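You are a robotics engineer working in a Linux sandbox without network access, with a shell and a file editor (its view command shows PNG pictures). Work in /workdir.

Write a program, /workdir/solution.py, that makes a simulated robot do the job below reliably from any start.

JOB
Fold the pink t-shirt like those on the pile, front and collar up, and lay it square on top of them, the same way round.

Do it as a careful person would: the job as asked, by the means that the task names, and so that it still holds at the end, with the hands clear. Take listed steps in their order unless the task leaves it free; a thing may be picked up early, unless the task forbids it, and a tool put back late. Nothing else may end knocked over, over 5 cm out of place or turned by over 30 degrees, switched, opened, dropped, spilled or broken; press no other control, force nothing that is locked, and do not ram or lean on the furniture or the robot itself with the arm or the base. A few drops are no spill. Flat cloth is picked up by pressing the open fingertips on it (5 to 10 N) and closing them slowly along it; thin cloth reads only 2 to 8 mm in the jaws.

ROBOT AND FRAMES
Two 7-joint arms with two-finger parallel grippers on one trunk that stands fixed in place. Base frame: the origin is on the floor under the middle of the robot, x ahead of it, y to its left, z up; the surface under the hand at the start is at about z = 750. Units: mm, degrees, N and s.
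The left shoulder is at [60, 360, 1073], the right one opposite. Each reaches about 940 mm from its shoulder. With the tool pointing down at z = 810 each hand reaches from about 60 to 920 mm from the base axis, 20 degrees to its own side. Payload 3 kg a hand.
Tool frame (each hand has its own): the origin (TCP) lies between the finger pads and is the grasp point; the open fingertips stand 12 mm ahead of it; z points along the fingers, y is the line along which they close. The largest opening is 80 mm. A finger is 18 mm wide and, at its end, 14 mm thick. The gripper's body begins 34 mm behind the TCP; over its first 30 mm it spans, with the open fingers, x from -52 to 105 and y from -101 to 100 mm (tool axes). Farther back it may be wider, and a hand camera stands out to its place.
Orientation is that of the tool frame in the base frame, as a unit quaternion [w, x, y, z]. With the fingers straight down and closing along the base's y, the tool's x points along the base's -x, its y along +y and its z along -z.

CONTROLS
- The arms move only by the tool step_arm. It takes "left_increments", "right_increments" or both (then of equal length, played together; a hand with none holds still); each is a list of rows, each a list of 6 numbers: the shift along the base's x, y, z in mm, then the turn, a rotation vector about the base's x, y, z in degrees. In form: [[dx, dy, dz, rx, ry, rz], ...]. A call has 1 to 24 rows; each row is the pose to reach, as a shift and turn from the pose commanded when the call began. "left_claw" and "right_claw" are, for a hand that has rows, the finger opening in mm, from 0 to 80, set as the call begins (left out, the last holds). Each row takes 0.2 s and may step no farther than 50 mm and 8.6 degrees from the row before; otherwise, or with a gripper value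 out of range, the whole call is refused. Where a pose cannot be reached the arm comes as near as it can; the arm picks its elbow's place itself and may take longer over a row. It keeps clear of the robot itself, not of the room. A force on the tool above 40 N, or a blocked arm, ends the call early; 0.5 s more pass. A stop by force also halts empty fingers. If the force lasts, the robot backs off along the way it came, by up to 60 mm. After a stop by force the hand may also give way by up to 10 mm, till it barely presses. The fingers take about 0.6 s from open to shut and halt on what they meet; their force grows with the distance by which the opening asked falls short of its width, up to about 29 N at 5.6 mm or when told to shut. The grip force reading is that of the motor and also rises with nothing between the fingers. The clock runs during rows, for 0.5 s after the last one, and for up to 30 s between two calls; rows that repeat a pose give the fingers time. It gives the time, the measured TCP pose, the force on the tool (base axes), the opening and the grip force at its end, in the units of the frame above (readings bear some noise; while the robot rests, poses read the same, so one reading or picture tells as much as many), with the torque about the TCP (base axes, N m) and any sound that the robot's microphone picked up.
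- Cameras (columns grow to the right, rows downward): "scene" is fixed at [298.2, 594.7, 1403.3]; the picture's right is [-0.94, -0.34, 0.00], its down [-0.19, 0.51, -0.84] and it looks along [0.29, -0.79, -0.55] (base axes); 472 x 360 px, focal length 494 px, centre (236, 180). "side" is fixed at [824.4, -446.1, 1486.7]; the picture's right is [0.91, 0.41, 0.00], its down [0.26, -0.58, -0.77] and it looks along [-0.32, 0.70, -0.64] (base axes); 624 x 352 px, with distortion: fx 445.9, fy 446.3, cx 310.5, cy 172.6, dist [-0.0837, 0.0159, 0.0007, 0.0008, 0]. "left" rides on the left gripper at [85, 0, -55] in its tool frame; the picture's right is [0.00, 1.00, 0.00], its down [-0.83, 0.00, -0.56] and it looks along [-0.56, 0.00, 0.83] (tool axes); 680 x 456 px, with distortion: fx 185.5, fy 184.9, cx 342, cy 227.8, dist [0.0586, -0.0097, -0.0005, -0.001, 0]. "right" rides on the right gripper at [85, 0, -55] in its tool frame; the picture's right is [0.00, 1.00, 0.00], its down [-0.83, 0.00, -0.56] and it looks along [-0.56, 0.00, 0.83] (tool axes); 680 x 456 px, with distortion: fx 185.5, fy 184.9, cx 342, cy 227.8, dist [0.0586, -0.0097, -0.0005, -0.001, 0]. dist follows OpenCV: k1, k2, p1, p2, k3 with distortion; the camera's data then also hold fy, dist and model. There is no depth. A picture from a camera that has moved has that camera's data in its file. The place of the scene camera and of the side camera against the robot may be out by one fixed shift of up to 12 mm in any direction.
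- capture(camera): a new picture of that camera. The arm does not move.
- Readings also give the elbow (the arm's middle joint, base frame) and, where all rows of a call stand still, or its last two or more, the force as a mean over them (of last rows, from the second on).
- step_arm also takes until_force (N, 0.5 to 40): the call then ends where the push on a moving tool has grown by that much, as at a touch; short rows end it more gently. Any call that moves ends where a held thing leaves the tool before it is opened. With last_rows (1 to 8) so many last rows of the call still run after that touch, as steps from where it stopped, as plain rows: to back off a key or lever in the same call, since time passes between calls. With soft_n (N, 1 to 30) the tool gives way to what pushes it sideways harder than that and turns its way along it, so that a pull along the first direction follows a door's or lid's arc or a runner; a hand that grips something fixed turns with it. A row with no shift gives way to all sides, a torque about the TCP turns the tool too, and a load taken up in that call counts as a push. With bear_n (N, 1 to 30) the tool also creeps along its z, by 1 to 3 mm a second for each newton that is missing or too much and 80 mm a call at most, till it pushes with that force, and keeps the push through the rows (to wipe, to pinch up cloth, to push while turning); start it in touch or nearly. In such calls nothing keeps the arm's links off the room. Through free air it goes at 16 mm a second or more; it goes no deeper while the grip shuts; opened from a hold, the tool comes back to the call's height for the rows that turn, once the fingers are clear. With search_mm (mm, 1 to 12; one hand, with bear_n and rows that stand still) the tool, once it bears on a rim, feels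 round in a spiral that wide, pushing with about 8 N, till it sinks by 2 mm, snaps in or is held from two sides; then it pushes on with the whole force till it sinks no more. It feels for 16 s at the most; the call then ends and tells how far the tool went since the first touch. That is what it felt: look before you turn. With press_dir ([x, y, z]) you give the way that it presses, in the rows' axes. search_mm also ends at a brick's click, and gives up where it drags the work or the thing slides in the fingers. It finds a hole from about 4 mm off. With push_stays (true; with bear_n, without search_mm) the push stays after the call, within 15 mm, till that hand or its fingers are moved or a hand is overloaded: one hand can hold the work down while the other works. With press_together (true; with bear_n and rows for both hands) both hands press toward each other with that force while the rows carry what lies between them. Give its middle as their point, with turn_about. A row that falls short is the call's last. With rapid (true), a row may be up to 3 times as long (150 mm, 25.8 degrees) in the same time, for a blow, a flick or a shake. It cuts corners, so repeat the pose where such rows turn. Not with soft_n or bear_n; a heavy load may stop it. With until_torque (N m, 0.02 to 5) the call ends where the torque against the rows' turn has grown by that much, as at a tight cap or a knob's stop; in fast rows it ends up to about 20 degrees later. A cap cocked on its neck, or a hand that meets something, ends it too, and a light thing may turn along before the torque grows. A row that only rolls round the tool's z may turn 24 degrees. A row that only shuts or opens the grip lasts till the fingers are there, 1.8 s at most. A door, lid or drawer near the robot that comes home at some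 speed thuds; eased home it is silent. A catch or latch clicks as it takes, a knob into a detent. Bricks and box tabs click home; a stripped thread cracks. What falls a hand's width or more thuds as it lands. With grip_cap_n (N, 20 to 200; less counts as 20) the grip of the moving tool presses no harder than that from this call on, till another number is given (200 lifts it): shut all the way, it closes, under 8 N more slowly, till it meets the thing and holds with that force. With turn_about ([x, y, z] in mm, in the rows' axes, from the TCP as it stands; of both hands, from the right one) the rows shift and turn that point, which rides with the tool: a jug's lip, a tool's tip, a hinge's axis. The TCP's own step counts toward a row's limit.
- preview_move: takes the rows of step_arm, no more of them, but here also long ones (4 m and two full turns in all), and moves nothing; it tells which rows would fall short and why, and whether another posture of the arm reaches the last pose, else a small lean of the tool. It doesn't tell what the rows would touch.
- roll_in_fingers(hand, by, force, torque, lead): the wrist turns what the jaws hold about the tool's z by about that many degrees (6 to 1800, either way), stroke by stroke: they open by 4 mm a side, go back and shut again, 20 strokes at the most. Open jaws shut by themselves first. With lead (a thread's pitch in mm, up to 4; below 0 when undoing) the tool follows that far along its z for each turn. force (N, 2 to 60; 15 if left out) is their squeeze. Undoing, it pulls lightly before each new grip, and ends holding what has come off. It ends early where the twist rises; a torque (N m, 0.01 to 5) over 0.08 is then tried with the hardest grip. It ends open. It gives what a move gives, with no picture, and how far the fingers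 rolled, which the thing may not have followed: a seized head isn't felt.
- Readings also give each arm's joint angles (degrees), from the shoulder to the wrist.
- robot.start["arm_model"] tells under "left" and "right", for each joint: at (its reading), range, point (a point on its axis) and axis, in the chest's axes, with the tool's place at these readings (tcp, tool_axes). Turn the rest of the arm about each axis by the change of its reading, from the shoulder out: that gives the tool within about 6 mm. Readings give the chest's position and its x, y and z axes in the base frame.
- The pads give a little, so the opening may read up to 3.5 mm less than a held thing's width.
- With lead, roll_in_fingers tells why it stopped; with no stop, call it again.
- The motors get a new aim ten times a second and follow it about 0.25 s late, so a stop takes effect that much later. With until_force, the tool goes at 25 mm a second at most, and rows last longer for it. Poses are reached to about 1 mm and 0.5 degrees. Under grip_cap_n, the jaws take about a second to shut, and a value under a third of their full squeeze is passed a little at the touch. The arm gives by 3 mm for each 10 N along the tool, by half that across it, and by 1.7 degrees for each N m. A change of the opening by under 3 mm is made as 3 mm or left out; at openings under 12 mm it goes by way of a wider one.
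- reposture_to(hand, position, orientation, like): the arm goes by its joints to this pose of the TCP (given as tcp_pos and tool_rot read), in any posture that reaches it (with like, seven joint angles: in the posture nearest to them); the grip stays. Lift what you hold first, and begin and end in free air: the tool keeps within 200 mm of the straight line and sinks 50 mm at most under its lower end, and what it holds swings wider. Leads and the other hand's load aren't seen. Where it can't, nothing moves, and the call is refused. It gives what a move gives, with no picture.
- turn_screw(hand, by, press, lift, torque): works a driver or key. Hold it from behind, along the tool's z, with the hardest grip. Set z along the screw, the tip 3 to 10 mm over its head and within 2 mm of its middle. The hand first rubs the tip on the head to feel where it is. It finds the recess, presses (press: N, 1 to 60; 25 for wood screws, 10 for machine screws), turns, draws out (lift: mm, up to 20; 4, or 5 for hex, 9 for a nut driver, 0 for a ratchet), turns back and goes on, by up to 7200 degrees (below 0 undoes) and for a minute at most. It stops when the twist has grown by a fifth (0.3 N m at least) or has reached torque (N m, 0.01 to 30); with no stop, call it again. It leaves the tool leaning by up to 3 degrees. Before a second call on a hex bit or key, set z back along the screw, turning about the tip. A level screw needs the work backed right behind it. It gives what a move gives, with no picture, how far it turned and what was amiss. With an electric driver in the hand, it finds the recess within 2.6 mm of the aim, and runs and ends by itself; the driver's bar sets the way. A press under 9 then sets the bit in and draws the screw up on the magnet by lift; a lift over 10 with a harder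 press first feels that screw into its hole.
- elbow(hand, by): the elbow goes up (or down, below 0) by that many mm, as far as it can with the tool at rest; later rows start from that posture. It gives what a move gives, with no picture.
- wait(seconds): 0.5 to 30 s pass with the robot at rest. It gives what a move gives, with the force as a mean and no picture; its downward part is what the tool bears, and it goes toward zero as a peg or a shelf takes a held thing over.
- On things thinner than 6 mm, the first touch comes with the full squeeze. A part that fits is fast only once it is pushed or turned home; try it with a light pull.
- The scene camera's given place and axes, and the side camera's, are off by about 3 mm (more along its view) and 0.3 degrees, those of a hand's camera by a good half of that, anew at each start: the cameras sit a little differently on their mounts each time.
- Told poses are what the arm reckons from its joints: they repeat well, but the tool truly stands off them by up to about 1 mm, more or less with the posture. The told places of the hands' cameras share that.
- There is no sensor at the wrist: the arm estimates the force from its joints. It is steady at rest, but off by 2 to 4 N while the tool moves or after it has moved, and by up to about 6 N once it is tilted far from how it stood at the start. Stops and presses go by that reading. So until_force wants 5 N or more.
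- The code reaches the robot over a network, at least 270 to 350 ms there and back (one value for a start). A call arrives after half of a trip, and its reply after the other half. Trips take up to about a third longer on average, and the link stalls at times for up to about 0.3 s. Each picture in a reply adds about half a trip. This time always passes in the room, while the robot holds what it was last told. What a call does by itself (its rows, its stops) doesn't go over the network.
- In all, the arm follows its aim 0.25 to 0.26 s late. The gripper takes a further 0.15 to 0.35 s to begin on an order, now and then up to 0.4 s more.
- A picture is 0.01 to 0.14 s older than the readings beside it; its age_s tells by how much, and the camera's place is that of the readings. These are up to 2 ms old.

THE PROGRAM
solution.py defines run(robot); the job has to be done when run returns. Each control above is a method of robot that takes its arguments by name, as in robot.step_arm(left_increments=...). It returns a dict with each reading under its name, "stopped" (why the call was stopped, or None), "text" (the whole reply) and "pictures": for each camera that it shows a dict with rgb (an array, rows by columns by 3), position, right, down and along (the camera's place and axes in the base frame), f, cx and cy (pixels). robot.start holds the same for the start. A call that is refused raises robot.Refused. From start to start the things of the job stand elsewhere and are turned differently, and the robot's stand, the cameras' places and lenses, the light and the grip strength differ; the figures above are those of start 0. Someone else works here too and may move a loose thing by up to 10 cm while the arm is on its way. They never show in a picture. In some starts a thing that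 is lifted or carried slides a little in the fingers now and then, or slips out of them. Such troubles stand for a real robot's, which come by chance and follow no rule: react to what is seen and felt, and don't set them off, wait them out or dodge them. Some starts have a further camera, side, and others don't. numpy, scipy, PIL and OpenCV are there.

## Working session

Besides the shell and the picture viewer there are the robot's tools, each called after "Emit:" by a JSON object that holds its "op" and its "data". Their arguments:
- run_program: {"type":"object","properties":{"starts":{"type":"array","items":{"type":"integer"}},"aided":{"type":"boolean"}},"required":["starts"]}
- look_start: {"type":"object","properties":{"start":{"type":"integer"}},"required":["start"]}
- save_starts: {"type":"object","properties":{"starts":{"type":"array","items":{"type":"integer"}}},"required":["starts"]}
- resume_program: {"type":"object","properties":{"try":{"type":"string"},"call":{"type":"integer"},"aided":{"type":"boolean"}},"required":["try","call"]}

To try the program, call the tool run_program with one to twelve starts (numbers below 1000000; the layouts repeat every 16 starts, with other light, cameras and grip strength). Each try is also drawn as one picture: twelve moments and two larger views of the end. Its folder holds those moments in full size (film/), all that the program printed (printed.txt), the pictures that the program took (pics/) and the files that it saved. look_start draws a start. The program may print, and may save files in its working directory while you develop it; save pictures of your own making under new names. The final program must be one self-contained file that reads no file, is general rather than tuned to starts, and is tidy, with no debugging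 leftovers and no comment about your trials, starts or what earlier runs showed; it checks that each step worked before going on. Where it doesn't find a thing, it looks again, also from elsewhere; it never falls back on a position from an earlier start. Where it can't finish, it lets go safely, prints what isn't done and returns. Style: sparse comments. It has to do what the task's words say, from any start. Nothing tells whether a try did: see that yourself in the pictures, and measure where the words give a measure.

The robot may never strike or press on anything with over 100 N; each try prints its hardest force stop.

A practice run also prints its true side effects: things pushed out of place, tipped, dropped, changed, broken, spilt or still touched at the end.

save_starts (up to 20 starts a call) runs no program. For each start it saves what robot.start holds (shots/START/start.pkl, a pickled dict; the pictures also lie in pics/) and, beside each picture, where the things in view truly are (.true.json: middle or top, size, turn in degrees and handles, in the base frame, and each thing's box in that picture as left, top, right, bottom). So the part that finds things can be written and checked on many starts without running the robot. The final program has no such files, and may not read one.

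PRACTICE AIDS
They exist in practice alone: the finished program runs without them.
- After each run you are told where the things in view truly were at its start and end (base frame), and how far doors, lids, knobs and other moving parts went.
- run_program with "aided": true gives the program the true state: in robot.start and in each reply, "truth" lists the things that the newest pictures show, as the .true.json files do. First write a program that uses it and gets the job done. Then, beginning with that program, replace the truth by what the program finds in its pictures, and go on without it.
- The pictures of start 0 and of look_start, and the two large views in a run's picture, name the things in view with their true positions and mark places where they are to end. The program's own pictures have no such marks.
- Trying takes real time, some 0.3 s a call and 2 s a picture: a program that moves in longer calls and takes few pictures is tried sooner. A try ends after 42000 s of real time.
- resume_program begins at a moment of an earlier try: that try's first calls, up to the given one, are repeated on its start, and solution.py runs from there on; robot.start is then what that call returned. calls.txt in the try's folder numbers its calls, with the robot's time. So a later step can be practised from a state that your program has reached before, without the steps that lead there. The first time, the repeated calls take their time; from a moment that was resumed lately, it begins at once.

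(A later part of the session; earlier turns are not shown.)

```bash
cd /workdir; cat src/core.py
```

```text
"""Spread a crumpled t-shirt, fold it and stack it on the pile of folded ones."""
import itertools

import cv2
import numpy as np
from scipy import ndimage, optimize, stats
from scipy.spatial.transform import Rotation

LEFT, RIGHT = HANDS = ("left", "right")
OTHER = {LEFT: RIGHT, RIGHT: LEFT}
SIDE = {LEFT: 1.0, RIGHT: -1.0}
SHOULDER = {LEFT: np.array([60.0, 360.0, 1073.0]), RIGHT: np.array([60.0, -360.0, 1073.0])}
TABLE_Z = 750.0
FINGERTIP = 12.0
NEAREST = 290.0
PINCH_REACH, LOW_REACH, HIGH_REACH = 835.0, 865.0, 900.0
UPPER_ARM, FOREARM, WRIST, GRIPPER = 326.6, 392.8, 88.0, 207.0
DOWN = np.diag([-1.0, 1.0, -1.0])
HAND_RADIUS, WALL_GAP = 95.0, 14.0
SOFTNESS = 14.0

CELL = 2.0
GRID_X = np.arange(100.0, 1250.0, CELL)
GRID_Y = np.arange(-1000.0, 850.0, CELL)


class Trouble(Exception):
    """The job cannot go on."""


class Mishap(Exception):
    """A step failed and can be made good."""


class Blocked(Mishap):
    """An arm could not go where it was sent."""


# ---------------------------------------------------------------- geometry

def unit(v):
    v = np.asarray(v, float)
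    return v / max(np.linalg.norm(v), 1e-9)


def heading(v):
    return np.degrees(np.arctan2(v[1], v[0]))


def direction(angle):
    return np.array([np.cos(np.radians(angle)), np.sin(np.radians(angle))])


def normal(v):
    return np.array([-v[1], v[0]])


def wrap(angle, period=360.0):
    return (angle + period / 2) % period - period / 2


def turned(points, angle):
    d = direction(angle)
    return np.asarray(points, float) @ np.array([d, normal(d)])


def at(xy, height):
    return np.array([xy[0], xy[1], TABLE_Z + height])


def rotation(vector):
    return Rotation.from_rotvec(vector).as_matrix()


def tool(yaw, tilt=0.0):
    """Fingers down, camera behind them as seen along yaw; tilt swings them ahead."""
    return Rotation.from_euler("ZY", [yaw, -tilt], degrees=True).as_matrix() @ DOWN


def bearing(hand, xy):
    return heading(np.asarray(xy)[:2] - SHOULDER[hand][:2])


def radius(hand, xy):
    return np.linalg.norm(np.asarray(xy)[..., :2] - SHOULDER[hand][:2], axis=-1)


def wrist(hand, pos, rot):
    flange = pos - GRIPPER * rot[:, 2]
    arm = flange - SHOULDER[hand]
    return flange - WRIST * unit(arm - (arm @ rot[:, 2]) * rot[:, 2])


def slack(hand, pos, rot):
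    """How far the wrist is from the limit of the stretched arm."""
    return UPPER_ARM + FOREARM - np.linalg.norm(wrist(hand, pos, rot) - SHOULDER[hand])


def bulk(hand, pos, rot):
    """The middles and radii of balls that fill the forearm and the gripper."""
    x, y, z = rot.T
    joint, flange, palm = wrist(hand, pos, rot), pos - GRIPPER * z, pos - 65.0 * z
    span, ahead = np.linalg.norm(joint - SHOULDER[hand]), unit(joint - SHOULDER[hand])
    along = (UPPER_ARM ** 2 - FOREARM ** 2 + span ** 2) / (2 * span)
    upward = unit([0, 0, 1] - ahead[2] * ahead)
    elbow = SHOULDER[hand] + along * ahead + np.sqrt(max(UPPER_ARM ** 2 - along ** 2, 0)) * upward
    rods = [(elbow, joint, 62), (joint, flange, 62), (flange - 55 * z, pos - 110 * z, 54),
            (palm - 68 * y, palm + 68 * y, 34), (palm, palm + 85 * x, 26), (palm, pos, 22)]
    return np.vstack([np.linspace(a, b, 8) for a, b, _ in rods]), np.repeat([size for _, _, size in rods], 8)


def clearance(poses):
    (left, left_size), (right, right_size) = (bulk(hand, *poses[hand]) for hand in HANDS)
    return (np.linalg.norm(left[:, None] - right, axis=2) - left_size[:, None] - right_size).min()


def air_pose(hand, xy, height, yaw, tilt=0.0):
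    """Fingertips at the given height; leans outward as the reach demands, and rises if the lean needs room."""
    axis = np.append(-normal(direction(bearing(hand, xy))), 0.0)
    for lean in np.arange(0.0, min(75.0, 38.0 + 0.5 * height), 2.0):
        rot = rotation(axis * np.radians(lean)) @ tool(yaw, tilt)
        pos = at(xy, max(height, 2.0 * (lean - 19.0))) - FINGERTIP * rot[:, 2]
        if slack(hand, pos, rot) > 12:
            break
    return pos, rot


def press_pose(hand, xy, height, yaw, tilt=0.0):
    """Level fingertips at the given height; strays from the tilt and the yaw as the reach demands."""
    def deviation(option):
        return option[0] + (1.5 if tilt else 0.1) * abs(option[1] - tilt)

    for swerve, slant in sorted(itertools.product(range(0, 91, 10), range(-32, 21, 4)), key=deviation):
        rot = tool(yaw + np.clip(wrap(bearing(hand, xy) - yaw, 180.0), -swerve, swerve), slant)
        pos = at(xy, height + 7.0 * abs(np.sin(np.radians(slant)))) - FINGERTIP * rot[:, 2]
        if slack(hand, pos, rot) > 7:
            return pos, rot
    return air_pose(hand, xy, height, yaw)


def leaning_pose(hand, xy, height, way):
    """Level fingertips that lead along the way, with the camera on top."""
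    middle = bearing(hand, xy) - SIDE[hand] * 45.0
    rot = tool(middle + np.clip(wrap(way + 180.0 - middle), -155, 155), -44.0)
    return at(xy, height + 5.0) - FINGERTIP * rot[:, 2], rot


def raised(pose, rise):
    return pose[0] + [0.0, 0.0, rise], pose[1]


def twist(hand, xy, yaw):
    """How far the last joint stands from the middle of its range."""
    return abs(yaw - bearing(hand, xy) + SIDE[hand] * 45.0)


def unwound(hand, pos, rot):
    """The yaw of a pose, counted so that it stays within the last joint's range."""
    middle = bearing(hand, pos) - SIDE[hand] * 45.0
    return middle + wrap(heading(rot[:, 1]) - 90.0 - middle)


def easy_yaw(hand, xy, ridge, swing=0.0, goal=None, facing=None):
    """A yaw that pinches up a ridge of this heading and leaves room for a swing on the way to the goal."""
    def strain(yaw):
        worst = max(twist(hand, xy, yaw), twist(hand, xy if goal is None else goal, yaw + swing))
        liked, weight = (bearing(hand, xy) / 2, 25) if facing is None else (heading(facing - xy), 90)
        return worst + 5 * max(worst - 140, 0) - weight * np.cos(np.radians(yaw + swing / 2 - liked))

    return min(wrap(ridge, 180.0) + np.array([-180.0, 0.0, 180.0]), key=strain)


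# ---------------------------------------------------------------- pictures

def project(pic, points):
    d = points - pic["position"]
    depth = d @ pic["along"]
    ahead = depth > 1.0
    depth = np.where(ahead, depth, 1.0)
    x, y = d @ pic["right"] / depth, d @ pic["down"] / depth
    r2 = x * x + y * y
    if "dist" in pic:
        k1, k2, p1, p2, k3 = pic["dist"]
        gain = 1 + r2 * (k1 + r2 * (k2 + r2 * k3))
        x, y = (x * gain + 2 * p1 * x * y + p2 * (r2 + 2 * x * x),
                y * gain + p1 * (r2 + 2 * y * y) + 2 * p2 * x * y)
    ahead &= r2 < 5.5
    u = np.where(ahead, pic["cx"] + pic["f"] * x, -99.0)
    v = np.where(ahead, pic["cy"] + pic.get("fy", pic["f"]) * y, -99.0)
    return u.astype(np.float32), v.astype(np.float32)


def relief(pics, zone, heights):
    """The height at each point of a grid: that at which the grain of two pictures agrees best."""
    greys = [np.log(pic["rgb"].sum(axis=2, dtype=np.float32) + 12.0) for pic in pics]
    scores = []
    for height in heights:
        points = np.dstack([zone, np.full(zone.shape[:2], TABLE_Z + height)])
        agreement = 1.0
        for pic, grey in zip(pics, greys):
            flat = cv2.remap(grey, *project(pic, points), cv2.INTER_LINEAR)
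            grain = cv2.GaussianBlur(flat, (0, 0), 1.0) - cv2.GaussianBlur(flat, (0, 0), 4.0)
            agreement = agreement * grain / np.sqrt(cv2.GaussianBlur(grain * grain, (0, 0), 4.0) + 1e-5)
        scores.append(cv2.GaussianBlur(agreement, (0, 0), 6.0))
    return heights[np.argmax(scores, axis=0)]


def cells(xy):
    return (np.asarray(xy, float) - [GRID_X[0], GRID_Y[0]]) / CELL


def places(mask):
    return np.argwhere(mask) * CELL + [GRID_X[0], GRID_Y[0]]


def sample(grid, xy, outside=0.0):
    index = np.moveaxis(cells(xy), -1, 0)
    return ndimage.map_coordinates(grid, index.reshape(2, -1), order=1, cval=outside,
                                   output=float).reshape(index.shape[1:])


def drawn(polygon):
    mask = np.zeros((len(GRID_X), len(GRID_Y)), np.uint8)
    cv2.fillPoly(mask, [np.round(cells(polygon)[:, ::-1] * 16).astype(np.int32)], 1, shift=4)
    return mask > 0


def disc(radius):
    size = 2 * int(round(radius / CELL)) + 1
    return cv2.getStructuringElement(cv2.MORPH_ELLIPSE, (size, size))


def opened(mask, radius):
    return cv2.morphologyEx(mask.astype(np.uint8), cv2.MORPH_OPEN, disc(radius)) > 0


def closed(mask, radius):
    return cv2.morphologyEx(mask.astype(np.uint8), cv2.MORPH_CLOSE, disc(radius)) > 0


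def grown(mask, radius):
    return cv2.dilate(mask.astype(np.uint8), disc(radius)) > 0


def depth_inside(mask):
    """Signed distance to the mask's outline in mm, positive inside."""
    inner = cv2.distanceTransform(mask.astype(np.uint8), cv2.DIST_L2, 5)
    outer = cv2.distanceTransform((~mask).astype(np.uint8), cv2.DIST_L2, 5)
    return np.where(mask, inner - 0.5, 0.5 - outer) * CELL


def biggest(mask, within=None):
    count, labels = cv2.connectedComponents(mask.astype(np.uint8))
    sizes = np.bincount(labels[mask if within is None else mask & within], minlength=count)
    if count < 2 or sizes[1:].max() == 0:
        return np.zeros_like(mask)
    return labels == 1 + np.argmax(sizes[1:])


def outline(mask):
    contours, _ = cv2.findContours(mask.astype(np.uint8), cv2.RETR_EXTERNAL, cv2.CHAIN_APPROX_NONE)
    if not contours:
        raise Mishap("nothing is in view")
    return max(contours, key=len)[:, 0, ::-1] * CELL + [GRID_X[0], GRID_Y[0]]


def area(mask):
    return mask.sum() * CELL ** 2


class View:
    """A picture of a hand camera, laid onto a level plane and sorted by colour."""

    def __init__(self, pic, height=4.0):
        self.pic = pic
        step = 4
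        x, y = np.meshgrid(GRID_X[0] + CELL * (np.arange(0, len(GRID_X) + step, step) + (step - 1) / 2),
                           GRID_Y[0] + CELL * (np.arange(0, len(GRID_Y) + step, step) + (step - 1) / 2),
                           indexing="ij")
        coarse = project(pic, np.dstack([x, y, np.full(x.shape, TABLE_Z + height)]))
        u, v = (cv2.resize(m, None, fx=step, fy=step)[:len(GRID_X), :len(GRID_Y)] for m in coarse)
        rows, columns = pic["rgb"].shape[:2]
        solid = cv2.erode((coarse[0] > -90).astype(np.uint8), np.ones((3, 3), np.uint8))
        solid = cv2.resize(solid, None, fx=step, fy=step, interpolation=cv2.INTER_NEAREST)
        self.seen = ((u > 1) & (u < columns - 2) & (v > 1) & (v < 0.8 * rows)
                     & (solid[:len(GRID_X), :len(GRID_Y)] > 0))
        smooth = cv2.GaussianBlur(pic["rgb"].astype(np.float32), (0, 0), 0.6)
        self.rgb = cv2.remap(smooth, u, v, cv2.INTER_LINEAR)
        log = np.log(self.rgb + 4.0)
        red, blue = log[..., 0] - log[..., 1], log[..., 2] - log[..., 1]
        woody = self.seen & (red > 0.16) & (red < 0.42) & (blue < -0.24)
        if woody.sum() > 2000:
            red, blue = red + 0.25 - np.median(red[woody]), blue - 0.36 - np.median(blue[woody])
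        self.red, self.blue, self.light = red, blue, log.mean(axis=2)
        self.wood = self.seen & (red > 0.15) & (red < 0.5) & (blue < -0.17)
        self.pink = self.seen & (red > 0.24) & (blue >= -0.17) & (self.rgb[..., 0] > 25)
        self.printed = self.seen & (red > 0.85)
        self.teal = self.seen & (red < -0.11) & (np.abs(blue) < 0.2) & (self.rgb[..., 1] > 35)


# ---------------------------------------------------------------- arms

class Arms:
    def __init__(self, robot):
        self.robot = robot
        self.table = None
        self.last = robot.start
        self.pose = {hand: self.measured(hand) for hand in HANDS}
        self.jaws = {hand: self.gap(hand) for hand in HANDS}

    def measured(self, hand):
        w, x, y, z = self.last[hand + "_tool_rot"]
        return np.array(self.last[hand + "_tcp_pos"], float), Rotation.from_quat([x, y, z, w]).as_matrix()

    @property
    def time(self):
        return self.last["t"]

    def pos(self, hand):
        return self.pose[hand][0].copy()

    def yaw(self, hand):
        return unwound(hand, *self.pose[hand])

    def gap(self, hand):
        return self.last[hand + "_finger_gap"]

    def force(self, hand):
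        return np.array(self.last[hand + "_force"], float)

    def shifted(self, hand, shift):
        return self.pose[hand][0] + shift, self.pose[hand][1]

    def off_wall(self, hand, pos, rot):
        if self.table is None:
            return pos, rot
        middles, sizes = bulk(hand, pos, rot)
        excess = max(WALL_GAP - (self.table.to_wall(middles[:, :2]) - sizes).min(), 0.0)
        return pos - excess * np.append(self.table.back, 0.0), rot

    def rows(self, legs, stride):
        """A leg is {hand: pose}, with an own stride in mm if paired with one, or a number of rows to wait."""
        now, rows = dict(self.pose), []
        for leg in legs:
            if isinstance(leg, int):
                rows += [now] * leg
                continue
            leg, step = leg if isinstance(leg, tuple) else (leg, stride)
            goal = {**now, **leg}
            shift = {h: goal[h][0] - now[h][0] for h in HANDS}
            spin = {h: np.radians([0, 0, unwound(h, *now[h]) - unwound(h, *goal[h])]) for h in HANDS}
            tip = {h: Rotation.from_matrix(goal[h][1] @ (now[h][1] @ rotation(spin[h])).T).as_rotvec() for h in HANDS}
            swing = np.radians(8.2 if stride <= 50 else 20.0)
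            count = int(np.ceil(max(max(np.linalg.norm(now[h][1] @ spin[h] + tip[h]) / swing,
                                        np.linalg.norm(shift[h]) / step, 1) for h in HANDS)))
            for share in np.arange(1, count + 1) / count:
                rows.append({h: (now[h][0] + share * shift[h],
                                 rotation(share * tip[h]) @ now[h][1] @ rotation(share * spin[h])) for h in HANDS})
            now = goal
        return self.kept_off_wall(rows, 49.8 if stride <= 50 else 149.0)

    def kept_off_wall(self, rows, longest):
        """The rows moved clear of the wall, with more rows where that has lengthened a step."""
        now, kept = self.pose, []
        for row in rows:
            row = {h: self.off_wall(h, *row[h]) for h in HANDS}
            count = int(max(np.linalg.norm(row[h][0] - now[h][0]) for h in HANDS) // longest) + 1
            kept += [{h: (now[h][0] + share * (row[h][0] - now[h][0]), row[h][1]) for h in HANDS}
                     for share in np.arange(1, count + 1) / count]
            now = row
        return kept

    def increments(self, rows, hands):
        call = {}
        for hand in hands:
            pos, rot = self.pose[hand]
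            call[hand + "_increments"] = [
                [*map(float, row[hand][0] - pos),
                 *map(float, Rotation.from_matrix(row[hand][1] @ rot.T).as_rotvec(degrees=True))]
                for row in rows]
        return call

    def move(self, legs, jaws=None, stride=47.0, **options):
        """Play the legs; returns why the move ended early, or None."""
        rows, jaws = self.rows(legs, stride), jaws or {}
        if min(map(clearance, rows)) < min(0.0, clearance(self.pose) - 5.0):
            return "the arms would meet"
        self.jaws.update(jaws)
        hands = set(jaws)
        for leg in legs:
            if not isinstance(leg, int):
                hands |= set(leg[0] if isinstance(leg, tuple) else leg)
        if stride > 50:
            options["rapid"] = True
        for first in range(0, len(rows), 24):
            part = rows[first:first + 24]
            claws = {hand + "_claw": float(jaws[hand]) for hand in jaws if first == 0}
            self.last = self.robot.step_arm(**self.increments(part, hands), **claws, **options)
            astray = False
            for hand in hands:
                measured = self.measured(hand)
                off = np.linalg.norm(measured[0] - part[-1][hand][0]) > 14
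                free = off or self.last["stopped"] or "bear_n" in options
                self.pose[hand] = measured if free else part[-1][hand]
                astray |= bool(off)
            if self.last["stopped"] or (astray and "bear_n" not in options):
                return self.last["stopped"] or "an arm fell short"
        return None

    def untwist(self, hand, limit=80.0):
        """Bring an elbow that has swung far out of the arm's plane back up."""
        if abs(self.last[hand + "_joint angles"][2]) < limit:
            return
        pos, rot = self.pose[hand]
        x, y, z, w = Rotation.from_matrix(rot).as_quat()
        lean = np.degrees(np.arcsin(rot[:2, 2] @ direction(bearing(hand, pos))))
        like = [-bearing(hand, pos), 10.0, 0.0, 110.0, 0.0, 60.0 - lean, self.yaw(hand) - bearing(hand, pos)]
        try:
            self.last = self.robot.reposture_to(hand=hand, position=pos.tolist(), orientation=[w, x, y, z],
                                                like=[float(angle) for angle in like])
            self.pose[hand] = self.measured(hand)
        except self.robot.Refused:
            pass

    def picture(self, camera):
        return self.robot.capture(camera=camera)["pictures"][camera]


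# ---------------------------------------------------------------- table

class Table:
    """Where the table's top is, how much of it is free, and where the wall behind it stands."""

    def __init__(self, views):
        wood = np.any([v.wood for v in views], axis=0)
        pink = np.any([v.pink for v in views], axis=0)
        top = biggest(opened(closed(wood, 4), 14))
        if area(top) < 1e5:
            raise Trouble("the table is not in view")
        hull = cv2.convexHull(outline(top).astype(np.float32))[:, 0]
        middle, size, angle = cv2.minAreaRect(hull)
        across = direction(angle + 90.0 * (size[0] > size[1]))
        self.top, self.back = drawn(hull), np.sign(across @ middle) * across
        self.wall = self.back @ middle + min(size) / 2
        shirt = biggest(opened(pink & ~wood & self.top, 10))
        bare = closed(top | (grown(shirt, 30) & self.top), 10)
        self.free = biggest(opened(bare, 90), shirt if shirt.any() else None)
        self.free = grown(self.free, 45) & bare
        self.room = depth_inside(self.free)

    def best_place(self, margins, angles):
        """The spot and angle with the best soft minimum of margins(place), where place maps a point there."""
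        spots = np.stack(np.meshgrid(np.arange(250.0, 950.0, 10.0), np.arange(-600.0, 650.0, 10.0)), -1).reshape(-1, 2)
        spots = spots[sample(self.room, spots, -999) > 0]
        best = (-np.inf, None, None)
        for angle in angles:
            listed = np.clip(margins(lambda *xy: spots + turned(xy, angle)), -900, 900)
            score = -SOFTNESS * np.log(np.exp(-listed / SOFTNESS).sum(axis=0))
            i = np.argmax(score)
            if score[i] > best[0]:
                best = (score[i], spots[i], angle)
        return best

    def space(self, xy, needed=0.0):
        return sample(self.room, xy, -999) - needed

    def to_wall(self, xy):
        return self.wall - xy @ self.back

    def reach(self, hand, xy, limit):
        r = radius(hand, xy)
        return np.min([limit - r, r - NEAREST, self.to_wall(xy) - HAND_RADIUS], axis=0)

    def path_reach(self, hand, start, goal):
        return np.minimum(self.reach(hand, start, PINCH_REACH), self.reach(hand, goal, LOW_REACH))

    def pair_reach(self, left, right, limit):
        """How well both hands can be at these places at once: their reach, and how far they are from crossing."""
        rays = [(left + right) / 2 - SHOULDER[hand][:2] for hand in HANDS]
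        ahead = sum(ray / np.linalg.norm(ray, axis=-1, keepdims=True).clip(min=1) for ray in rays)
        ahead, apart = ahead / np.linalg.norm(ahead, axis=-1, keepdims=True).clip(min=0.1), left - right
        abreast = ahead[..., 0] * apart[..., 1] - ahead[..., 1] * apart[..., 0]
        return np.min([self.reach(LEFT, left, limit), self.reach(RIGHT, right, limit), 0.8 * (abreast - 55.0)], axis=0)

    def shared_reach(self, first, second, limits):
        """The margin of the better way to share two paths between the hands."""
        return np.maximum(*[np.min([self.pair_reach(*stop) for stop in zip(left, right, limits)], axis=0)
                            for left, right in ((first, second), (second, first))])

    def roomy_place(self, xy):
        """The nearest place where a heap of cloth can lie."""
        points = places(self.room > min(130.0, 0.6 * self.room.max()))
        return points[np.argmin(np.linalg.norm(points - xy, axis=1))]
```

```bash
cd /workdir; cat src/shirt.py
```

```text
# ---------------------------------------------------------------- shirt

# Half the outline of a spread t-shirt: x runs from the hem to the collar, y to the side.
HEM, ARMPIT, CUFF, SLEEVE, SHOULDER_SEAM, COLLAR, NAPE = np.array(
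    [(-205, 157), (53, 157), (21, 208), (95, 245), (162, 152), (200, 54), (189, 25)], float)
HALF_OUTLINE = np.array([HEM, ARMPIT, CUFF, SLEEVE, SHOULDER_SEAM, COLLAR, NAPE])
BEND = 8.0
PRINT_AREA = 4500.0


def mirrored(point, side):
    return np.asarray(point, float) * [1.0, side]


def along_polygon(polygon, count):
    ring = np.vstack([polygon, polygon[:1]])
    way = np.append(0.0, np.cumsum(np.linalg.norm(np.diff(ring, axis=0), axis=1)))
    stops = np.linspace(0.0, way[-1], count, endpoint=False)
    return np.column_stack([np.interp(stops, way, ring[:, 0]), np.interp(stops, way, ring[:, 1])])


class Shirt:
    """The outline of a t-shirt that lies open, or with one crease, matched to what is seen."""

    ANCHOR = np.array([GRID_X.mean(), GRID_Y.mean()])
    POLYGON = np.vstack([HALF_OUTLINE, mirrored(HALF_OUTLINE[::-1], -1)])
    DEPTH = depth_inside(drawn(POLYGON + ANCHOR))
    RIM = along_polygon(POLYGON, 90)
    BODY = places(DEPTH > 0)[::37] - ANCHOR
    NO_CREASE = (0.0, 400.0)
    PLAY = np.array([np.inf, np.inf, np.inf, 0.14, 0.14, np.inf, np.inf])

    def __init__(self, mask):
        self.mask, self.edge, self.depth = mask, outline(mask), depth_inside(mask)
        self.samples = along_polygon(self.edge, 110)
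        fits = [self.refine(start) for start in self.search()]
        self.error, values = min(fits, key=lambda fit: fit[0] + 0.8 * (fit[1][6] < 400))
        self.centre, self.angle, self.scale, self.crease = values[:2], values[2], values[3:5], values[5:]

    @classmethod
    def inside(cls, points, crease):
        n = direction(crease[0])
        gap = crease[1] - points @ n
        layers = [sample(cls.DEPTH, p + cls.ANCHOR, -200) for p in (points, points + (2 * gap + BEND)[..., None] * n)]
        return np.minimum(np.maximum(*layers), gap)

    @staticmethod
    def creased(points, crease):
        n = direction(crease[0])
        over = np.clip(points @ n - crease[1], 0.0, None)
        return points - (over + np.clip(over - BEND, 0.0, None))[..., None] * n

    def search(self):
        middle, size, samples = places(self.mask).mean(axis=0), area(self.mask), self.samples[::2]
        angles = np.arange(0.0, 360.0, 10.0)
        turns = np.array([turned(samples - middle, -angle) for angle in angles])
        found = []
        for crease in [self.NO_CREASE] + [(a, d) for a in range(0, 360, 15) for d in range(5, 200, 27)]:
            points = self.creased(self.BODY, crease)
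            single = (points == self.BODY).all(axis=1) | (sample(self.DEPTH, points + self.ANCHOR) < 0)
            if crease != self.NO_CREASE and abs(single.sum() * 37 * CELL ** 2 / size - 1) > 0.2:
                continue
            centre = points[single].mean(axis=0)
            errors = np.abs(self.inside(turns + centre, crease)).clip(max=40).mean(axis=1)
            angle = angles[np.argmin(errors)]
            found.append((errors.min(), np.array([*(middle - turned(centre, angle)), angle, 1.0, 1.0, *crease])))
        return [found[0][1]] + [start for _, start in sorted(found[1:], key=lambda f: f[0])[:7]]

    def refine(self, start):
        free = 5 if start[6] >= 400 else 7

        def misfit(values):
            v = np.append(values, start[free:])
            seen = self.inside(turned(self.samples - v[:2], -v[2]) / v[3:5], v[5:])
            rim = sample(self.depth, v[:2] + turned(self.creased(self.RIM, v[5:]) * v[3:5], v[2]), -200)
            return np.concatenate([seen, rim.clip(max=0), np.repeat(v[3:5] - 1, 12) * 90])

        fit = optimize.least_squares(misfit, start[:free], loss="soft_l1", f_scale=4.0, max_nfev=25, ftol=1e-3,
                                     x_scale=[5, 5, 1.5, 0.02, 0.02, 2, 5][:free],
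                                     bounds=(1 - self.PLAY[:free], 1 + self.PLAY[:free]))
        return np.abs(fit.fun[:-24]).clip(max=40).sum() / len(self.samples), np.append(fit.x, start[free:])

    def beyond(self, points):
        return points @ direction(self.crease[0]) - self.crease[1]

    def place(self, points):
        return self.centre + turned(self.creased(np.asarray(points, float), self.crease) * self.scale, self.angle)

    def corner(self, point):
        """Where this corner of the shirt is, if it stands out of the outline by itself."""
        guess = self.place(point)
        tip = tip_near(self.mask, guess, guess - self.edge.mean(axis=0))
        twin = point - 2 * self.beyond(point) * direction(self.crease[0])
        covered = sample(self.DEPTH, twin + self.ANCHOR, -200) > 4 and abs(self.beyond(point)) > 25
        others = [mirrored(p, side) for p in (HEM, SLEEVE) for side in (1, -1)]
        crowded = np.sort(np.linalg.norm(self.place(others) - guess, axis=1))[1] < 66
        angle = corner_angle(self.mask, tip)
        blunt = angle > (150 if self.error < 7.5 else 125)
        astray = np.linalg.norm(tip - guess) > (55 if angle < 85 and self.error < 6 else 40)
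        return None if self.error > 9.5 or covered or crowded or blunt or astray else tip


def tip_near(mask, guess, outward):
    edge = outline(mask)
    gaps = np.linalg.norm(edge - guess, axis=1)
    near = edge[gaps < gaps.min() + 28]
    scores = near @ unit(outward)
    return near[scores > scores.max() - 1.5].mean(axis=0)


def corner_angle(mask, tip):
    return 360.0 * np.mean(sample(mask, tip + 45.0 * direction(np.arange(0.0, 360.0, 4.0)).T))


def sharp_corners(mask):
    """The pointed places of an outline with their angles, the sharpest first."""
    ring = along_polygon(outline(mask), 300)
    angles, found = np.array([corner_angle(mask, p) for p in ring]), []
    for i in np.argsort(angles):
        if angles[i] < 118 and all(np.linalg.norm(ring[i] - tip) > 45 for tip, _ in found):
            found.append((ring[i], angles[i]))
    return found


class Piece:
    """Cloth on the table, measured along and across its own heading."""

    def see(self, mask):
        self.mask, self.points = mask, turned(places(mask) - self.centre, -self.angle)

    def place(self, *xy):
        return self.centre + turned(xy, self.angle)

    def extent(self, axis, sign, middle, span):
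        band = self.points[np.abs(self.points[:, 1 - axis] - middle) < span]
        if len(band) < 10:
            raise Mishap("the shirt is not where it was laid")
        return sign * np.percentile(sign * band[:, axis], 99.6)

    def end(self, sign, across=0.0, span=10.0):
        return self.extent(0, sign, across, span)

    def side(self, sign, along, span=14.0):
        return self.extent(1, sign, along, span)


class Trunk(Piece):
    """The body of a shirt that lies open, whatever its sleeves do."""

    def __init__(self, shirt):
        def on_sleeve(points):
            return (np.abs(points[:, 1]) > 148) & (points[:, 0] > 10)

        def misfit(v):
            local = turned(shirt.samples - v[:2], -v[2]) / v[3:]
            seen = sample(Shirt.DEPTH, local + Shirt.ANCHOR, -200)
            rim = sample(shirt.depth, v[:2] + turned(Shirt.RIM[~on_sleeve(Shirt.RIM)] * v[3:], v[2]), -200)
            seen = np.where(on_sleeve(local), seen.clip(max=0), seen)
            return np.concatenate([seen, rim.clip(max=0), (v[3:] - 1) * 100])

        middle = places(shirt.mask).mean(axis=0)
        fit = min((optimize.least_squares(misfit, [*middle, angle, 1, 1], loss="soft_l1", f_scale=4.0, max_nfev=25,
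                                          ftol=1e-3, x_scale=[5, 5, 1.5, 0.02, 0.02])
                   for angle in shirt.angle + np.arange(0, 360, 90)), key=lambda fit: fit.cost)
        self.centre, self.angle, self.scale = fit.x[:2], fit.x[2], fit.x[3:]
        self.error = np.abs(fit.fun[:-2]).sum() / len(shirt.samples)
        self.see(shirt.mask)

    def hem_corner(self, side):
        zone = self.points[self.points[:, 0] < -110]
        scores = zone @ [-0.45, side]
        return self.place(*zone[scores > scores.max() - 2.5].mean(axis=0))

    def sleeve_end(self, side):
        band = self.points[np.abs(self.points[:, 0] - 85) < 55]
        outer = band[side * band[:, 1] > side * self.side(side, 85, 55) - 10]
        return np.array([outer[:, 0].mean(), side * (side * outer[:, 1]).max()])


class Slab(Piece):
    """A folded, roughly oblong piece whose length runs near the given heading."""

    def __init__(self, mask, angle):
        core = biggest(opened(mask, 24))
        if not core.any():
            raise Mishap("the folded shirt is not in view")
        middle, _, turn = cv2.minAreaRect(outline(core).astype(np.float32))
        self.angle = angle + wrap(turn - angle, 90.0)
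        self.centre = np.array(middle)
        for _ in range(2):
            self.see(core)
            low, high = self.end(-1, span=60), self.end(1, span=60)
            stations = np.arange(low + 25, high - 35, 6.0)
            if len(stations) < 5:
                raise Mishap("the folded shirt is too short")
            left, right = (np.array([self.side(side, x, 4) for x in stations]) for side in (1, -1))
            slope, offset = stats.theilslopes((left + right) / 2, stations, method="joint")[:2]
            self.centre = self.place((low + high) / 2, offset + slope * (low + high) / 2)
            self.angle += np.degrees(np.arctan(slope))
        self.see(mask)
        low, high = self.end(-1, span=60), self.end(1, span=60)
        self.centre = self.place((low + high) / 2, 0)
        self.length, self.width = high - low + CELL, np.median(left - right) + CELL
        self.see(mask)
        self.overhang = (np.abs(self.points) - [self.length / 2, self.width / 2]).max()
        self.fill = area(mask) / (self.length * self.width)
        self.size = np.array([self.length, self.width])

    def corners(self):
        return self.centre + turned(self.size / 2 * [(1, 1), (1, -1), (-1, -1), (-1, 1)], self.angle)

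    def grid(self, along, across):
        return self.centre + turned(np.stack(np.meshgrid(along, across, indexing="ij"), -1), self.angle)

    def furrows(self, view):
        """How dark the valleys in the middle of the top are, leaving out the print and the collar."""
        shade = cv2.GaussianBlur(np.log(view.rgb[..., 0] + 4.0), (0, 0), 1.0)
        zone = self.grid(np.linspace(20, self.length - 60, 80) - self.length / 2, np.linspace(-55, 55, 56))
        zone = zone[sample(grown(closed(view.printed, 8), 6), zone) < 0.1]
        return np.percentile(sample(cv2.morphologyEx(shade, cv2.MORPH_BLACKHAT, disc(20)), zone), 97)

    def print_hidden(self, view):
        """The share of the print on the chest that is lost in pleats."""
        shown = ndimage.binary_fill_holes(biggest(closed(view.printed & self.mask, 10)))
        return 1 - area(shown) / PRINT_AREA

    def collar_offset(self, view):
        """How far to the side of the middle the arc of the collar lies."""
        shade = cv2.GaussianBlur(np.log(view.rgb[..., 0] + 4.0), (0, 0), 0.6)
        seams = cv2.morphologyEx(shade, cv2.MORPH_BLACKHAT, disc(6)).clip(max=0.2)
        depth, middle, bend, across = np.meshgrid(np.arange(38.0, 92.0, 1.5), np.arange(-54.0, 55.0, 2.0),
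                                                  np.arange(0.007, 0.022, 0.002), np.linspace(-42, 42, 29))
        arcs = np.stack([self.length / 2 - depth + bend * across ** 2, middle + across], -1)
        return middle[..., 0].flat[np.argmax(sample(seams, self.centre + turned(arcs, self.angle)).mean(axis=-1))]

    def crest(self, pics):
        """How high the thick part, from the crease to the chest, rises above the table."""
        along, across = self.size / 2 - 10
        zone = self.grid(np.arange(-along, 25.0, 1.5), np.arange(-across, across, 1.5))
        heights = relief(pics, zone, np.arange(20.0, 140.0, 3.0))
        matched = heights[(sample(depth_inside(self.mask), zone) > 12) & (heights < 116)]
        return np.percentile(matched, 98) if len(matched) else np.inf


class Pile(Slab):
    """The topmost folded shirt: its middle, size and the heading of its collar."""

    HEIGHT, RIM_HEIGHT = 40.0, 32.0
    ROUNDING = 10.0

    @classmethod
    def seen_in(cls, view):
        mask = biggest(opened(closed(view.teal, 4), 10))
        if 2.5e4 < area(mask) < 6e4 and not (grown(mask, 8) & ~view.seen).any():
            return cls(view, mask)
        return None

    def __init__(self, view, mask):
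        _, size, angle = cv2.minAreaRect(outline(mask).astype(np.float32))
        super().__init__(mask, angle + 90.0 * (size[1] > size[0]))
        angle = self.angle
        detail = np.abs(view.light - cv2.GaussianBlur(view.light, (0, 0), 5))
        zone = np.stack(np.meshgrid(np.linspace(-75, -25, 25) + self.length / 2, np.linspace(-55, 55, 45)), -1)
        self.angle = max((angle, angle + 180.0), key=lambda a: sample(detail, self.centre + turned(zone, a)).mean())
        self.size = self.size + self.ROUNDING
        self.centre = self.place(5.0, 0.0)
```

```bash
cd /workdir; sed -n 1,360p src/job.py
```

```text
# ---------------------------------------------------------------- job

# A grip: distance from the side edge, distance from the end edge, opening of the jaws.
HEM_HOLD = (13.0, 20.0, 38.0)
HEM_FOLD = (18.0, 14.0, 34.0)
SLEEVE_FOLD = (22.0, 0.0, 38.0)
END_FOLD = (20.0, 21.0, 42.0)
SWEEP, DRAW, STROKE, UNCURL = 55.0, 70.0, 32.0, 90.0
SLEEVE_SHIFT, SLEEVE_BOW, SLEEVE_ARCH = 15.0, 15.0, 0.25
SLEEVE_TAKEUP, HEM_TAKEUP, HALF_TAKEUP = 9.0, 11.0, 18.0
COLLAR_TO_CUFFS = 140.0
SIDE_SPAN, SLEEVE_SPAN = (235.0, 362.0), (372.0, 478.0)
LAY_REACH = 830.0
PUSH_HEIGHT, PUSH_STAGE = 3.3, 150.0
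FUSSY_UNTIL, REFOLD_UNTIL, SPREAD_UNTIL = 340.0, 520.0, 800.0


class Grip:
    def __init__(self, xy, ridge, opening, tilt=0.0):
        self.xy, self.ridge, self.opening, self.tilt = np.asarray(xy, float), ridge, opening, tilt


def tip_grip(mask, tip):
    points = places(mask)
    near = points[np.linalg.norm(points - tip, axis=1) < 45]
    inward = unit((near if len(near) > 10 else points).mean(axis=0) - tip)
    return Grip(tip + 17.0 * inward, heading(inward), 42.0)


def in_turn(goal, now, far_first):
    """Legs to the goal; of two hands one behind the other, each goes while the other is out of its way."""
    if len(goal) == 2:
        apart = now[LEFT][0] - now[RIGHT][0]
        if abs(apart[0]) > apart[1]:
            return [{h: goal[h]} for h in sorted(HANDS, key=lambda h: now[h][0][0], reverse=far_first)]
    return [goal]


class Job:
    def __init__(self, robot):
        self.arms = Arms(robot)
        self.views = [View(robot.start["pictures"][hand]) for hand in HANDS]
        self.table = self.pile = self.home = None
        self.spot = np.array([550.0, 0.0])
        self.tries = 0
        self.lays, self.tips = [], []
        self.tangled = False

    def move(self, *args, **options):
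        why = self.arms.move(*args, **options)
        if why:
            raise Mishap(why) if "held thing" in why else Blocked(why)

    def holds(self, hand):
        return self.arms.jaws[hand] == 0 and 0.7 < self.arms.gap(hand) < 28

    def holders(self):
        return [hand for hand in HANDS if self.holds(hand)]

    def check_hold(self, hands):
        if not all(self.holds(hand) for hand in hands):
            raise Mishap("the cloth slipped out")

    # ---- looking

    def cloth(self, views):
        pink = np.any([v.pink for v in views], axis=0) & ~np.any([v.wood for v in views], axis=0)
        return biggest(closed(opened(pink, 3), 4), grown(self.table.top, 20))

    def look_pose(self, hand, xy, height=400.0):
        out = np.asarray(xy, float) - SHOULDER[hand][:2]
        out = unit(out) * np.clip(np.linalg.norm(out), 430, 740)
        return air_pose(hand, SHOULDER[hand][:2] + out, height, 0.0, -12.0)

    def aside(self, hand, xy):
        return {hand: self.look_pose(hand, xy + [-40, SIDE[hand] * 380])}

    def look(self, centre, before=(), jaws=None):
        self.spot = np.asarray(centre, float)
        goal = {h: self.look_pose(h, self.spot + [15, SIDE[h] * 180]) for h in HANDS}
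        self.move([*before, *in_turn(goal, self.arms.pose, True)], jaws, 130)
        for hand in HANDS:
            self.arms.untwist(hand)
        self.views = [View(self.arms.picture(hand)) for hand in HANDS]
        return self.cloth(self.views)

    def let_go(self, centre, hands=HANDS, opening=46, sweep=None):
        """Open the fingers, stroke the pinched edge flat on the way to the sweep's poses, rise and look."""
        ends = sweep or {h: self.arms.pose[h] for h in hands}
        rise = {h: raised(pose, 70) for h, pose in ends.items()}
        return self.look(centre, [1, *[(sweep, 20)] * bool(sweep), (rise, 35)], dict.fromkeys(hands, opening))

    def survey(self):
        views = list(self.views)
        self.table = Table(views)
        mask = self.cloth(views)
        self.look(places(mask if area(mask) > 5000 else self.table.free).mean(axis=0))
        self.table = self.arms.table = Table(views + self.views)
        return self.cloth(self.views)

    def front_up(self, mask):
        prints = np.any([v.printed for v in self.views], axis=0)
        return area(opened(closed(prints & mask, 6), 6)) > 1300

    def find_shirt(self):
        middle = places(self.table.free).mean(axis=0)
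        for centre in (middle, (middle + self.pile.centre) / 2, middle + [0, 200]):
            mask = self.look(centre)
            if area(mask) > 8000:
                return mask
        raise Trouble("the pink t-shirt is not in view")

    def view_from_above(self, xy, height, hand=None):
        hand = hand or min(HANDS, key=lambda h: radius(h, xy))
        crowded = np.linalg.norm(self.arms.pos(OTHER[hand])[:2] - xy) < 300 and not self.holds(OTHER[hand])
        self.move([*[self.aside(OTHER[hand], xy)] * bool(crowded),
                   {hand: self.look_pose(hand, xy + [50, 0], 330)}], stride=130)
        return View(self.arms.picture(hand), height)

    def teal_spot(self, views):
        teal = biggest(opened(np.any([v.teal for v in views], axis=0) & grown(self.table.top, 60), 10))
        return places(teal).mean(axis=0) if area(teal) > 4000 else None

    def find_pile(self, near=None, hand=None):
        for shift in ((0, -400), (150, -600), (200, -250), (0, 300)):
            view = self.view_from_above(self.spot + shift if near is None else near, Pile.RIM_HEIGHT, hand)
            pile, near = Pile.seen_in(view), self.teal_spot([view])
            if pile:
                self.pile = pile
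                return
        raise Trouble("the pile is not in view")

    # ---- pinching

    def press(self, grips, yaws, top, others=None):
        def leg(height):
            return {h: press_pose(h, g.xy, height, yaws[h], g.tilt) for h, g in grips.items()}

        down = leg(top - 2.5)
        above = [{h: raised(pose, rise) for h, pose in down.items()} for rise in (100, 30, 10)]
        why = self.arms.move([*in_turn({**above[0], **(others or {})}, {**down, **(others or {})}, False),
                              (above[1], 72), (above[2], 21), (down, 7)], {h: g.opening for h, g in grips.items()}, 130)
        if why and any(np.linalg.norm(self.arms.pos(h) - down[h][0]) > 12 for h in grips):
            raise Blocked(why)
        for step in (2.0, 2.5, 3.0, 3.5, 4.0, 4.0, 4.0):
            push = {h: self.arms.force(h)[2] for h in grips}
            rise = {h: -step if f < 3.0 else (f - 8) / 7 if f > 14 else 0.0 for h, f in push.items()}
            if not any(rise.values()):
                break
            self.arms.move([{h: self.arms.shifted(h, [0, 0, rise[h]]) for h in grips}])

    def pinch(self, grips, yaws=None, top=3.0, others=None, inward=None):
        yaws = yaws or {h: easy_yaw(h, g.xy, g.ridge) for h, g in grips.items()}
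        for _ in range(2):
            self.press(grips, yaws, top, others)
            if self.arms.move([1], dict.fromkeys(grips, 0)):
                self.move([1], dict.fromkeys(grips, 0))
            grips = {h: Grip(g.xy + (0 if inward is None else 7 * inward), g.ridge, min(g.opening + 8, 80.0), g.tilt)
                     for h, g in grips.items() if not self.holds(h)}
            if not grips:
                return
        raise Mishap("the fingers closed on nothing")

    # ---- spreading

    def pick_up(self, mask):
        """Pinch the shirt anywhere, on the table if it can be had there, else on the pile."""
        over_pile = depth_inside(self.pile.mask)
        depth = np.min([depth_inside(mask), self.table.room + 15, -over_pile - 30], axis=0)
        top, opening = (15.0, 42.0) if area(mask) < 5.5e4 else (7.0, 50.0)
        if depth.max() < 20 and (mask & (over_pile > 20)).any():
            depth, top, opening = np.minimum(depth_inside(mask), over_pile - 10), Pile.HEIGHT + 14, 32.0
        if depth.max() < 5:
            raise Trouble("the pink t-shirt lies where it cannot be picked up")
        points = places(depth > min(35.0, 0.7 * depth.max()))
        nearest = sorted(HANDS, key=lambda h: radius(h, points.mean(axis=0)))
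        able = [h for h in nearest if self.table.reach(h, points, 790).max() > 0] or nearest[:1]
        hand = able[self.tries % len(able)]
        favoured = direction(SIDE[hand] * 90 + 70 * self.tries)
        scores = points @ favoured + 4 * self.table.reach(hand, points, 790).clip(max=0)
        self.tries += 1
        grip = Grip(points[np.argmax(scores)], 0.0, opening)
        self.pinch({hand: grip}, top=top, others=self.aside(OTHER[hand], grip.xy))
        if top > Pile.HEIGHT:
            self.move([({hand: self.arms.shifted(hand, [0, 0, 100])}, 30),
                       {hand: air_pose(hand, grip.xy, 450, self.arms.yaw(hand))}])
        return hand

    def pick_up_corner(self, mask):
        """Pinch a shirt that lies flat at a corner, where its front and back come up together."""
        options = [(hand, tip) for tip, _ in sharp_corners(mask)[:3] for hand in HANDS
                   if self.table.space(tip) > 0 and self.table.reach(hand, tip, PINCH_REACH) > 0]
        if self.tangled or area(mask) < 4.2e4 or not options:
            return self.pick_up(mask)
        hand, tip = options[self.tries % len(options)]
        self.tries += 1
        self.pinch({hand: tip_grip(mask, tip)}, others=self.aside(OTHER[hand], tip))
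        return hand

    def put_down(self, hand, xy):
        yaw = easy_yaw(hand, xy, 0.0)
        self.move([{**self.aside(OTHER[hand], xy), hand: air_pose(hand, xy + [60, 0], 420, yaw)},
                   ({hand: air_pose(hand, xy - [60, 0], 50, yaw)}, 50)], stride=80)
        return self.let_go(xy, [hand])

    def take_lowest_point(self, holder):
        """Hang the shirt from one hand, trail it out and pinch its end with the other, if it is long enough."""
        taker, arms, space, reach = OTHER[holder], self.arms, self.table.space, self.table.reach
        from_pile = -depth_inside(self.pile.mask)
        _, spot, angle = self.table.best_place(lambda place: [
            reach(holder, place(0, 0), 880), reach(holder, place(600, 0), LOW_REACH),
            self.table.pair_reach(*[place(330, 0), place(600, 0)][::-1 if holder == LEFT else 1], PINCH_REACH),
            reach(taker, place(100, 0), 800), radius(taker, place(100, 0)) - 350, radius(holder, place(600, 0)) - 350,
            space(place(0, 0), 60), space(place(150, 0), 100), space(place(340, 0), 80), space(place(600, 0), -25),
            sample(from_pile, place(470, 0)) - 90, sample(from_pile, place(600, 0)) - 50],
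            SIDE[holder] * 90 + np.arange(-45, 46, 15))
        way, end = direction(angle), spot + 600 * direction(angle)
        yaw = easy_yaw(holder, end, angle, facing=spot)
        rise = {h: arms.shifted(h, [0, 0, 110 if h == holder else 60]) for h in HANDS if arms.pos(h)[2] < TABLE_Z + 250}
        trail = [({holder: air_pose(holder, spot + ahead * way, height, yaw)}, 62)
                 for ahead, height in ((60, 495), (300, 395))]
        self.move([int(self.holds(taker)), (rise, 60),
                   {holder: air_pose(holder, spot, 560, yaw), **self.aside(taker, spot)}, 3, *trail,
                   ({holder: air_pose(holder, end, 130, yaw),
                     taker: self.look_pose(taker, spot + 170 * way + [30, 0], 290)}, 75)], {taker: 60}, 120)
        self.check_hold([holder])
        self.spot = spot + 300 * way
        mask = self.cloth([View(arms.picture(taker))])
        points = places(mask & (self.table.room > 0))
        if len(points) < 500:
            return False
        along = points @ way
        ends = [(tip @ way + 0.7 * pointed, tip) for tip, pointed in sharp_corners(mask) if space(tip) > 0]
        ends.append((along.min() + 100, points[along < along.min() + 2].mean(axis=0)))
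        grip = tip_grip(mask, min(ends, key=lambda option: option[0])[1])
        if np.linalg.norm(grip.xy - end) < 150 or radius(taker, grip.xy) > LOW_REACH:
            return False
        if np.linalg.norm(grip.xy - end) < 270:
            grip.ridge, grip.tilt = angle + np.clip(wrap(grip.ridge - angle), -25, 25), 12.0
        self.pinch({taker: grip}, {taker: easy_yaw(taker, grip.xy, grip.ridge, facing=end)}, inward=way)
        return True

    def open_out(self, holder, regrips):
        self.lays, self.tangled = [], False
        for _ in range(regrips):
            if not self.take_lowest_point(holder):
                return self.put_down(holder, self.spot)
            holder = OTHER[holder]
        return self.stretch_and_lay()

    def stretch_and_lay(self, widest=552.0):
        """Pull the shirt taut between the hands and draw it out on the table."""
        arms, space, pair_reach = self.arms, self.table.space, self.table.pair_reach

        def site(span, depth):
            return self.table.best_place(lambda place: [
                pair_reach(place(0, span / 2), place(0, -span / 2), LOW_REACH),
                pair_reach(place(-depth - 50, span / 2), place(-depth - 50, -span / 2), 930) - 40,
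                pair_reach(place(-290, 160), place(-290, -160), PINCH_REACH),
                *[space(place(x, side * y), 12) for x, y in ((0, 250), (-depth, 170)) for side in (1, -1)]],
                range(-50, 51, 10))[1:]

        def abreast(ahead, span, height):
            return {h: air_pose(h, spot + turned((ahead, SIDE[h] * span / 2), angle), height, angle - SIDE[h] * 80)
                    for h in HANDS}

        spot, angle = site(500, 300)
        span = np.clip(np.linalg.norm(arms.pos(LEFT) - arms.pos(RIGHT)) - 20, 225, 420)
        rise = {h: arms.shifted(h, [0, 0, 60]) for h in HANDS}
        self.move([(rise, 60), abreast(-350, span, 390)], stride=85)
        self.check_hold(HANDS)
        arms.move([(abreast(-350, widest, 390), 6)], until_force=5.5)
        self.check_hold(HANDS)
        span, legs = np.linalg.norm(arms.pos(LEFT) - arms.pos(RIGHT)) - 14, []
        if span < 390:
            span = max(span - 28, 230)
            spot, angle = site(span, 400)
            legs = [abreast(-450, span, 450), 2, abreast(-440, span, 415)]
        self.move([*legs, abreast(-20, span, 50), abreast(0, span - 14, 16)], stride=58)
        if len(self.holders()) == 1:
            raise Mishap("the cloth slipped out")
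        self.tips = [arms.pos(h)[:2] for h in HANDS]
        return self.let_go(spot + turned((-150 - 40 * bool(legs), 0), angle))

    def folding_margins(self, place):
        table = self.table
        margins = [table.space(place(*mirrored(point, side)), needed) for side in (1, -1)
                   for point, needed in ((HEM, 5), (CUFF, 0), (SLEEVE, 0), (SHOULDER_SEAM, -10), (COLLAR, -20))]
        for side in (1, -1):
            for path in ([place(85, side * 222), place(75, -side * 55)],
                         [place(-195, side * 140), place(-195, side * 40)]):
                margins.append(np.maximum(*[table.path_reach(hand, *path) for hand in HANDS]))
        half_fold = [[place(-195, y), place(180, y)] for y in (80, -80)]
        return margins + [table.shared_reach(*half_fold, (PINCH_REACH - 10, LOW_REACH))]

    def lay_by_hem(self, corners, middle, flip):
        """Lift the shirt by its hem and draw it out on the table, turning it over once or twice."""
        arms, table, (from_side, from_end, opening) = self.arms, self.table, HEM_HOLD
        across = unit(corners[LEFT] - corners[RIGHT])
        inward = np.sign(normal(across) @ (middle - corners[LEFT])) * normal(across)
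        grips = {h: Grip(corners[h] - SIDE[h] * from_side * across + from_end * inward, heading(across), opening)
                 for h in HANDS}
        side = np.sign(normal(inward) @ across) * (-1 if flip else 1)
        half = np.linalg.norm(grips[LEFT].xy - grips[RIGHT].xy) / 2 + 2
        _, centre, angle = table.best_place(lambda place: self.folding_margins(place) + [
            table.pair_reach(place(-170, side * half), place(-170, -side * half), LOW_REACH),
            table.pair_reach(place(235, side * half), place(235, -side * half), HIGH_REACH) + 15],
            np.arange(-80, 81, 5) + (0 if side > 0 else 180))
        swing = wrap(angle + side * 90 - heading(across))
        yaws = {h: easy_yaw(h, g.xy, g.ridge, swing, centre, grips[OTHER[h]].xy) for h, g in grips.items()}
        self.pinch(grips, yaws, inward=inward)

        def abreast(ahead, height):
            return {h: air_pose(h, centre + turned((-ahead, SIDE[h] * side * half), angle), height, yaws[h] + swing)
                    for h in HANDS}

        def fits(ahead):
            return all(slack(h, *pose) > 5 and table.to_wall(pose[0][:2]) > HAND_RADIUS - 5
                       for h, pose in abreast(ahead, 410).items())

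        def farthest(choices):
            return next(filter(fits, choices), choices[-1])

        start, legs = farthest(range(-275, -150, 10)), [({h: arms.shifted(h, [*(30 * inward), 70]) for h in HANDS}, 45)]
        if not flip:
            back = farthest(range(150, 20, -10))
            legs += [abreast(back, 410), 3, (abreast(back - 10, 375), 52), (abreast(back - 290, 130), 52)]
        self.move([*legs, abreast(start, 410), 3], stride=70)
        self.check_hold(HANDS)
        self.move([abreast(start + 10, 375), abreast(128, 26), (abreast(168, 10), 25)], stride=52)
        self.lays, self.tips = self.lays + ["hem"], []
        return self.let_go(centre, opening=26, sweep=abreast(168 + SWEEP, 8))

    def share(self, points):
        """Two points by the hand that takes each, if both are known and within reach."""
        if any(point is None for point in points):
            return None
        table = self.table
        left, right = max((points, points[::-1]), key=lambda pair: table.pair_reach(*pair, LOW_REACH))
        if table.pair_reach(left, right, LOW_REACH - 5) < -5 or min(table.space(left), table.space(right)) < -8:
            return None
        return {LEFT: left, RIGHT: right}

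    def spread(self, shirt, stuck):
        """One step toward a shirt that lies open and face down."""
        mask = shirt.mask
        if stuck or self.tangled or area(mask) < 5e4 or len(self.lays) > 5:
            return self.open_out(self.pick_up_corner(mask), 2)
        hems, sleeves = ([shirt.corner(mirrored(point, side)) for side in (1, -1)] for point in (HEM, SLEEVE))
        hem = self.share(hems)
        if hem and 255 < np.linalg.norm(hem[LEFT] - hem[RIGHT]) < 345:
            return self.lay_by_hem(hem, shirt.edge.mean(axis=0), self.front_up(mask) or area(mask) < 1.1e5)
        pairs = [("sleeves", self.share(sleeves))]
        if shirt.error < 8 and area(mask) < 1e5:
            pairs += [("diagonal", self.share([hems[i], sleeves[1 - i]])) for i in (0, 1)]
        else:
            pairs.append(("corners", self.corner_pair(mask, *SIDE_SPAN)))
        pairs.append(("sleeves", self.corner_pair(mask, *SLEEVE_SPAN)))
```

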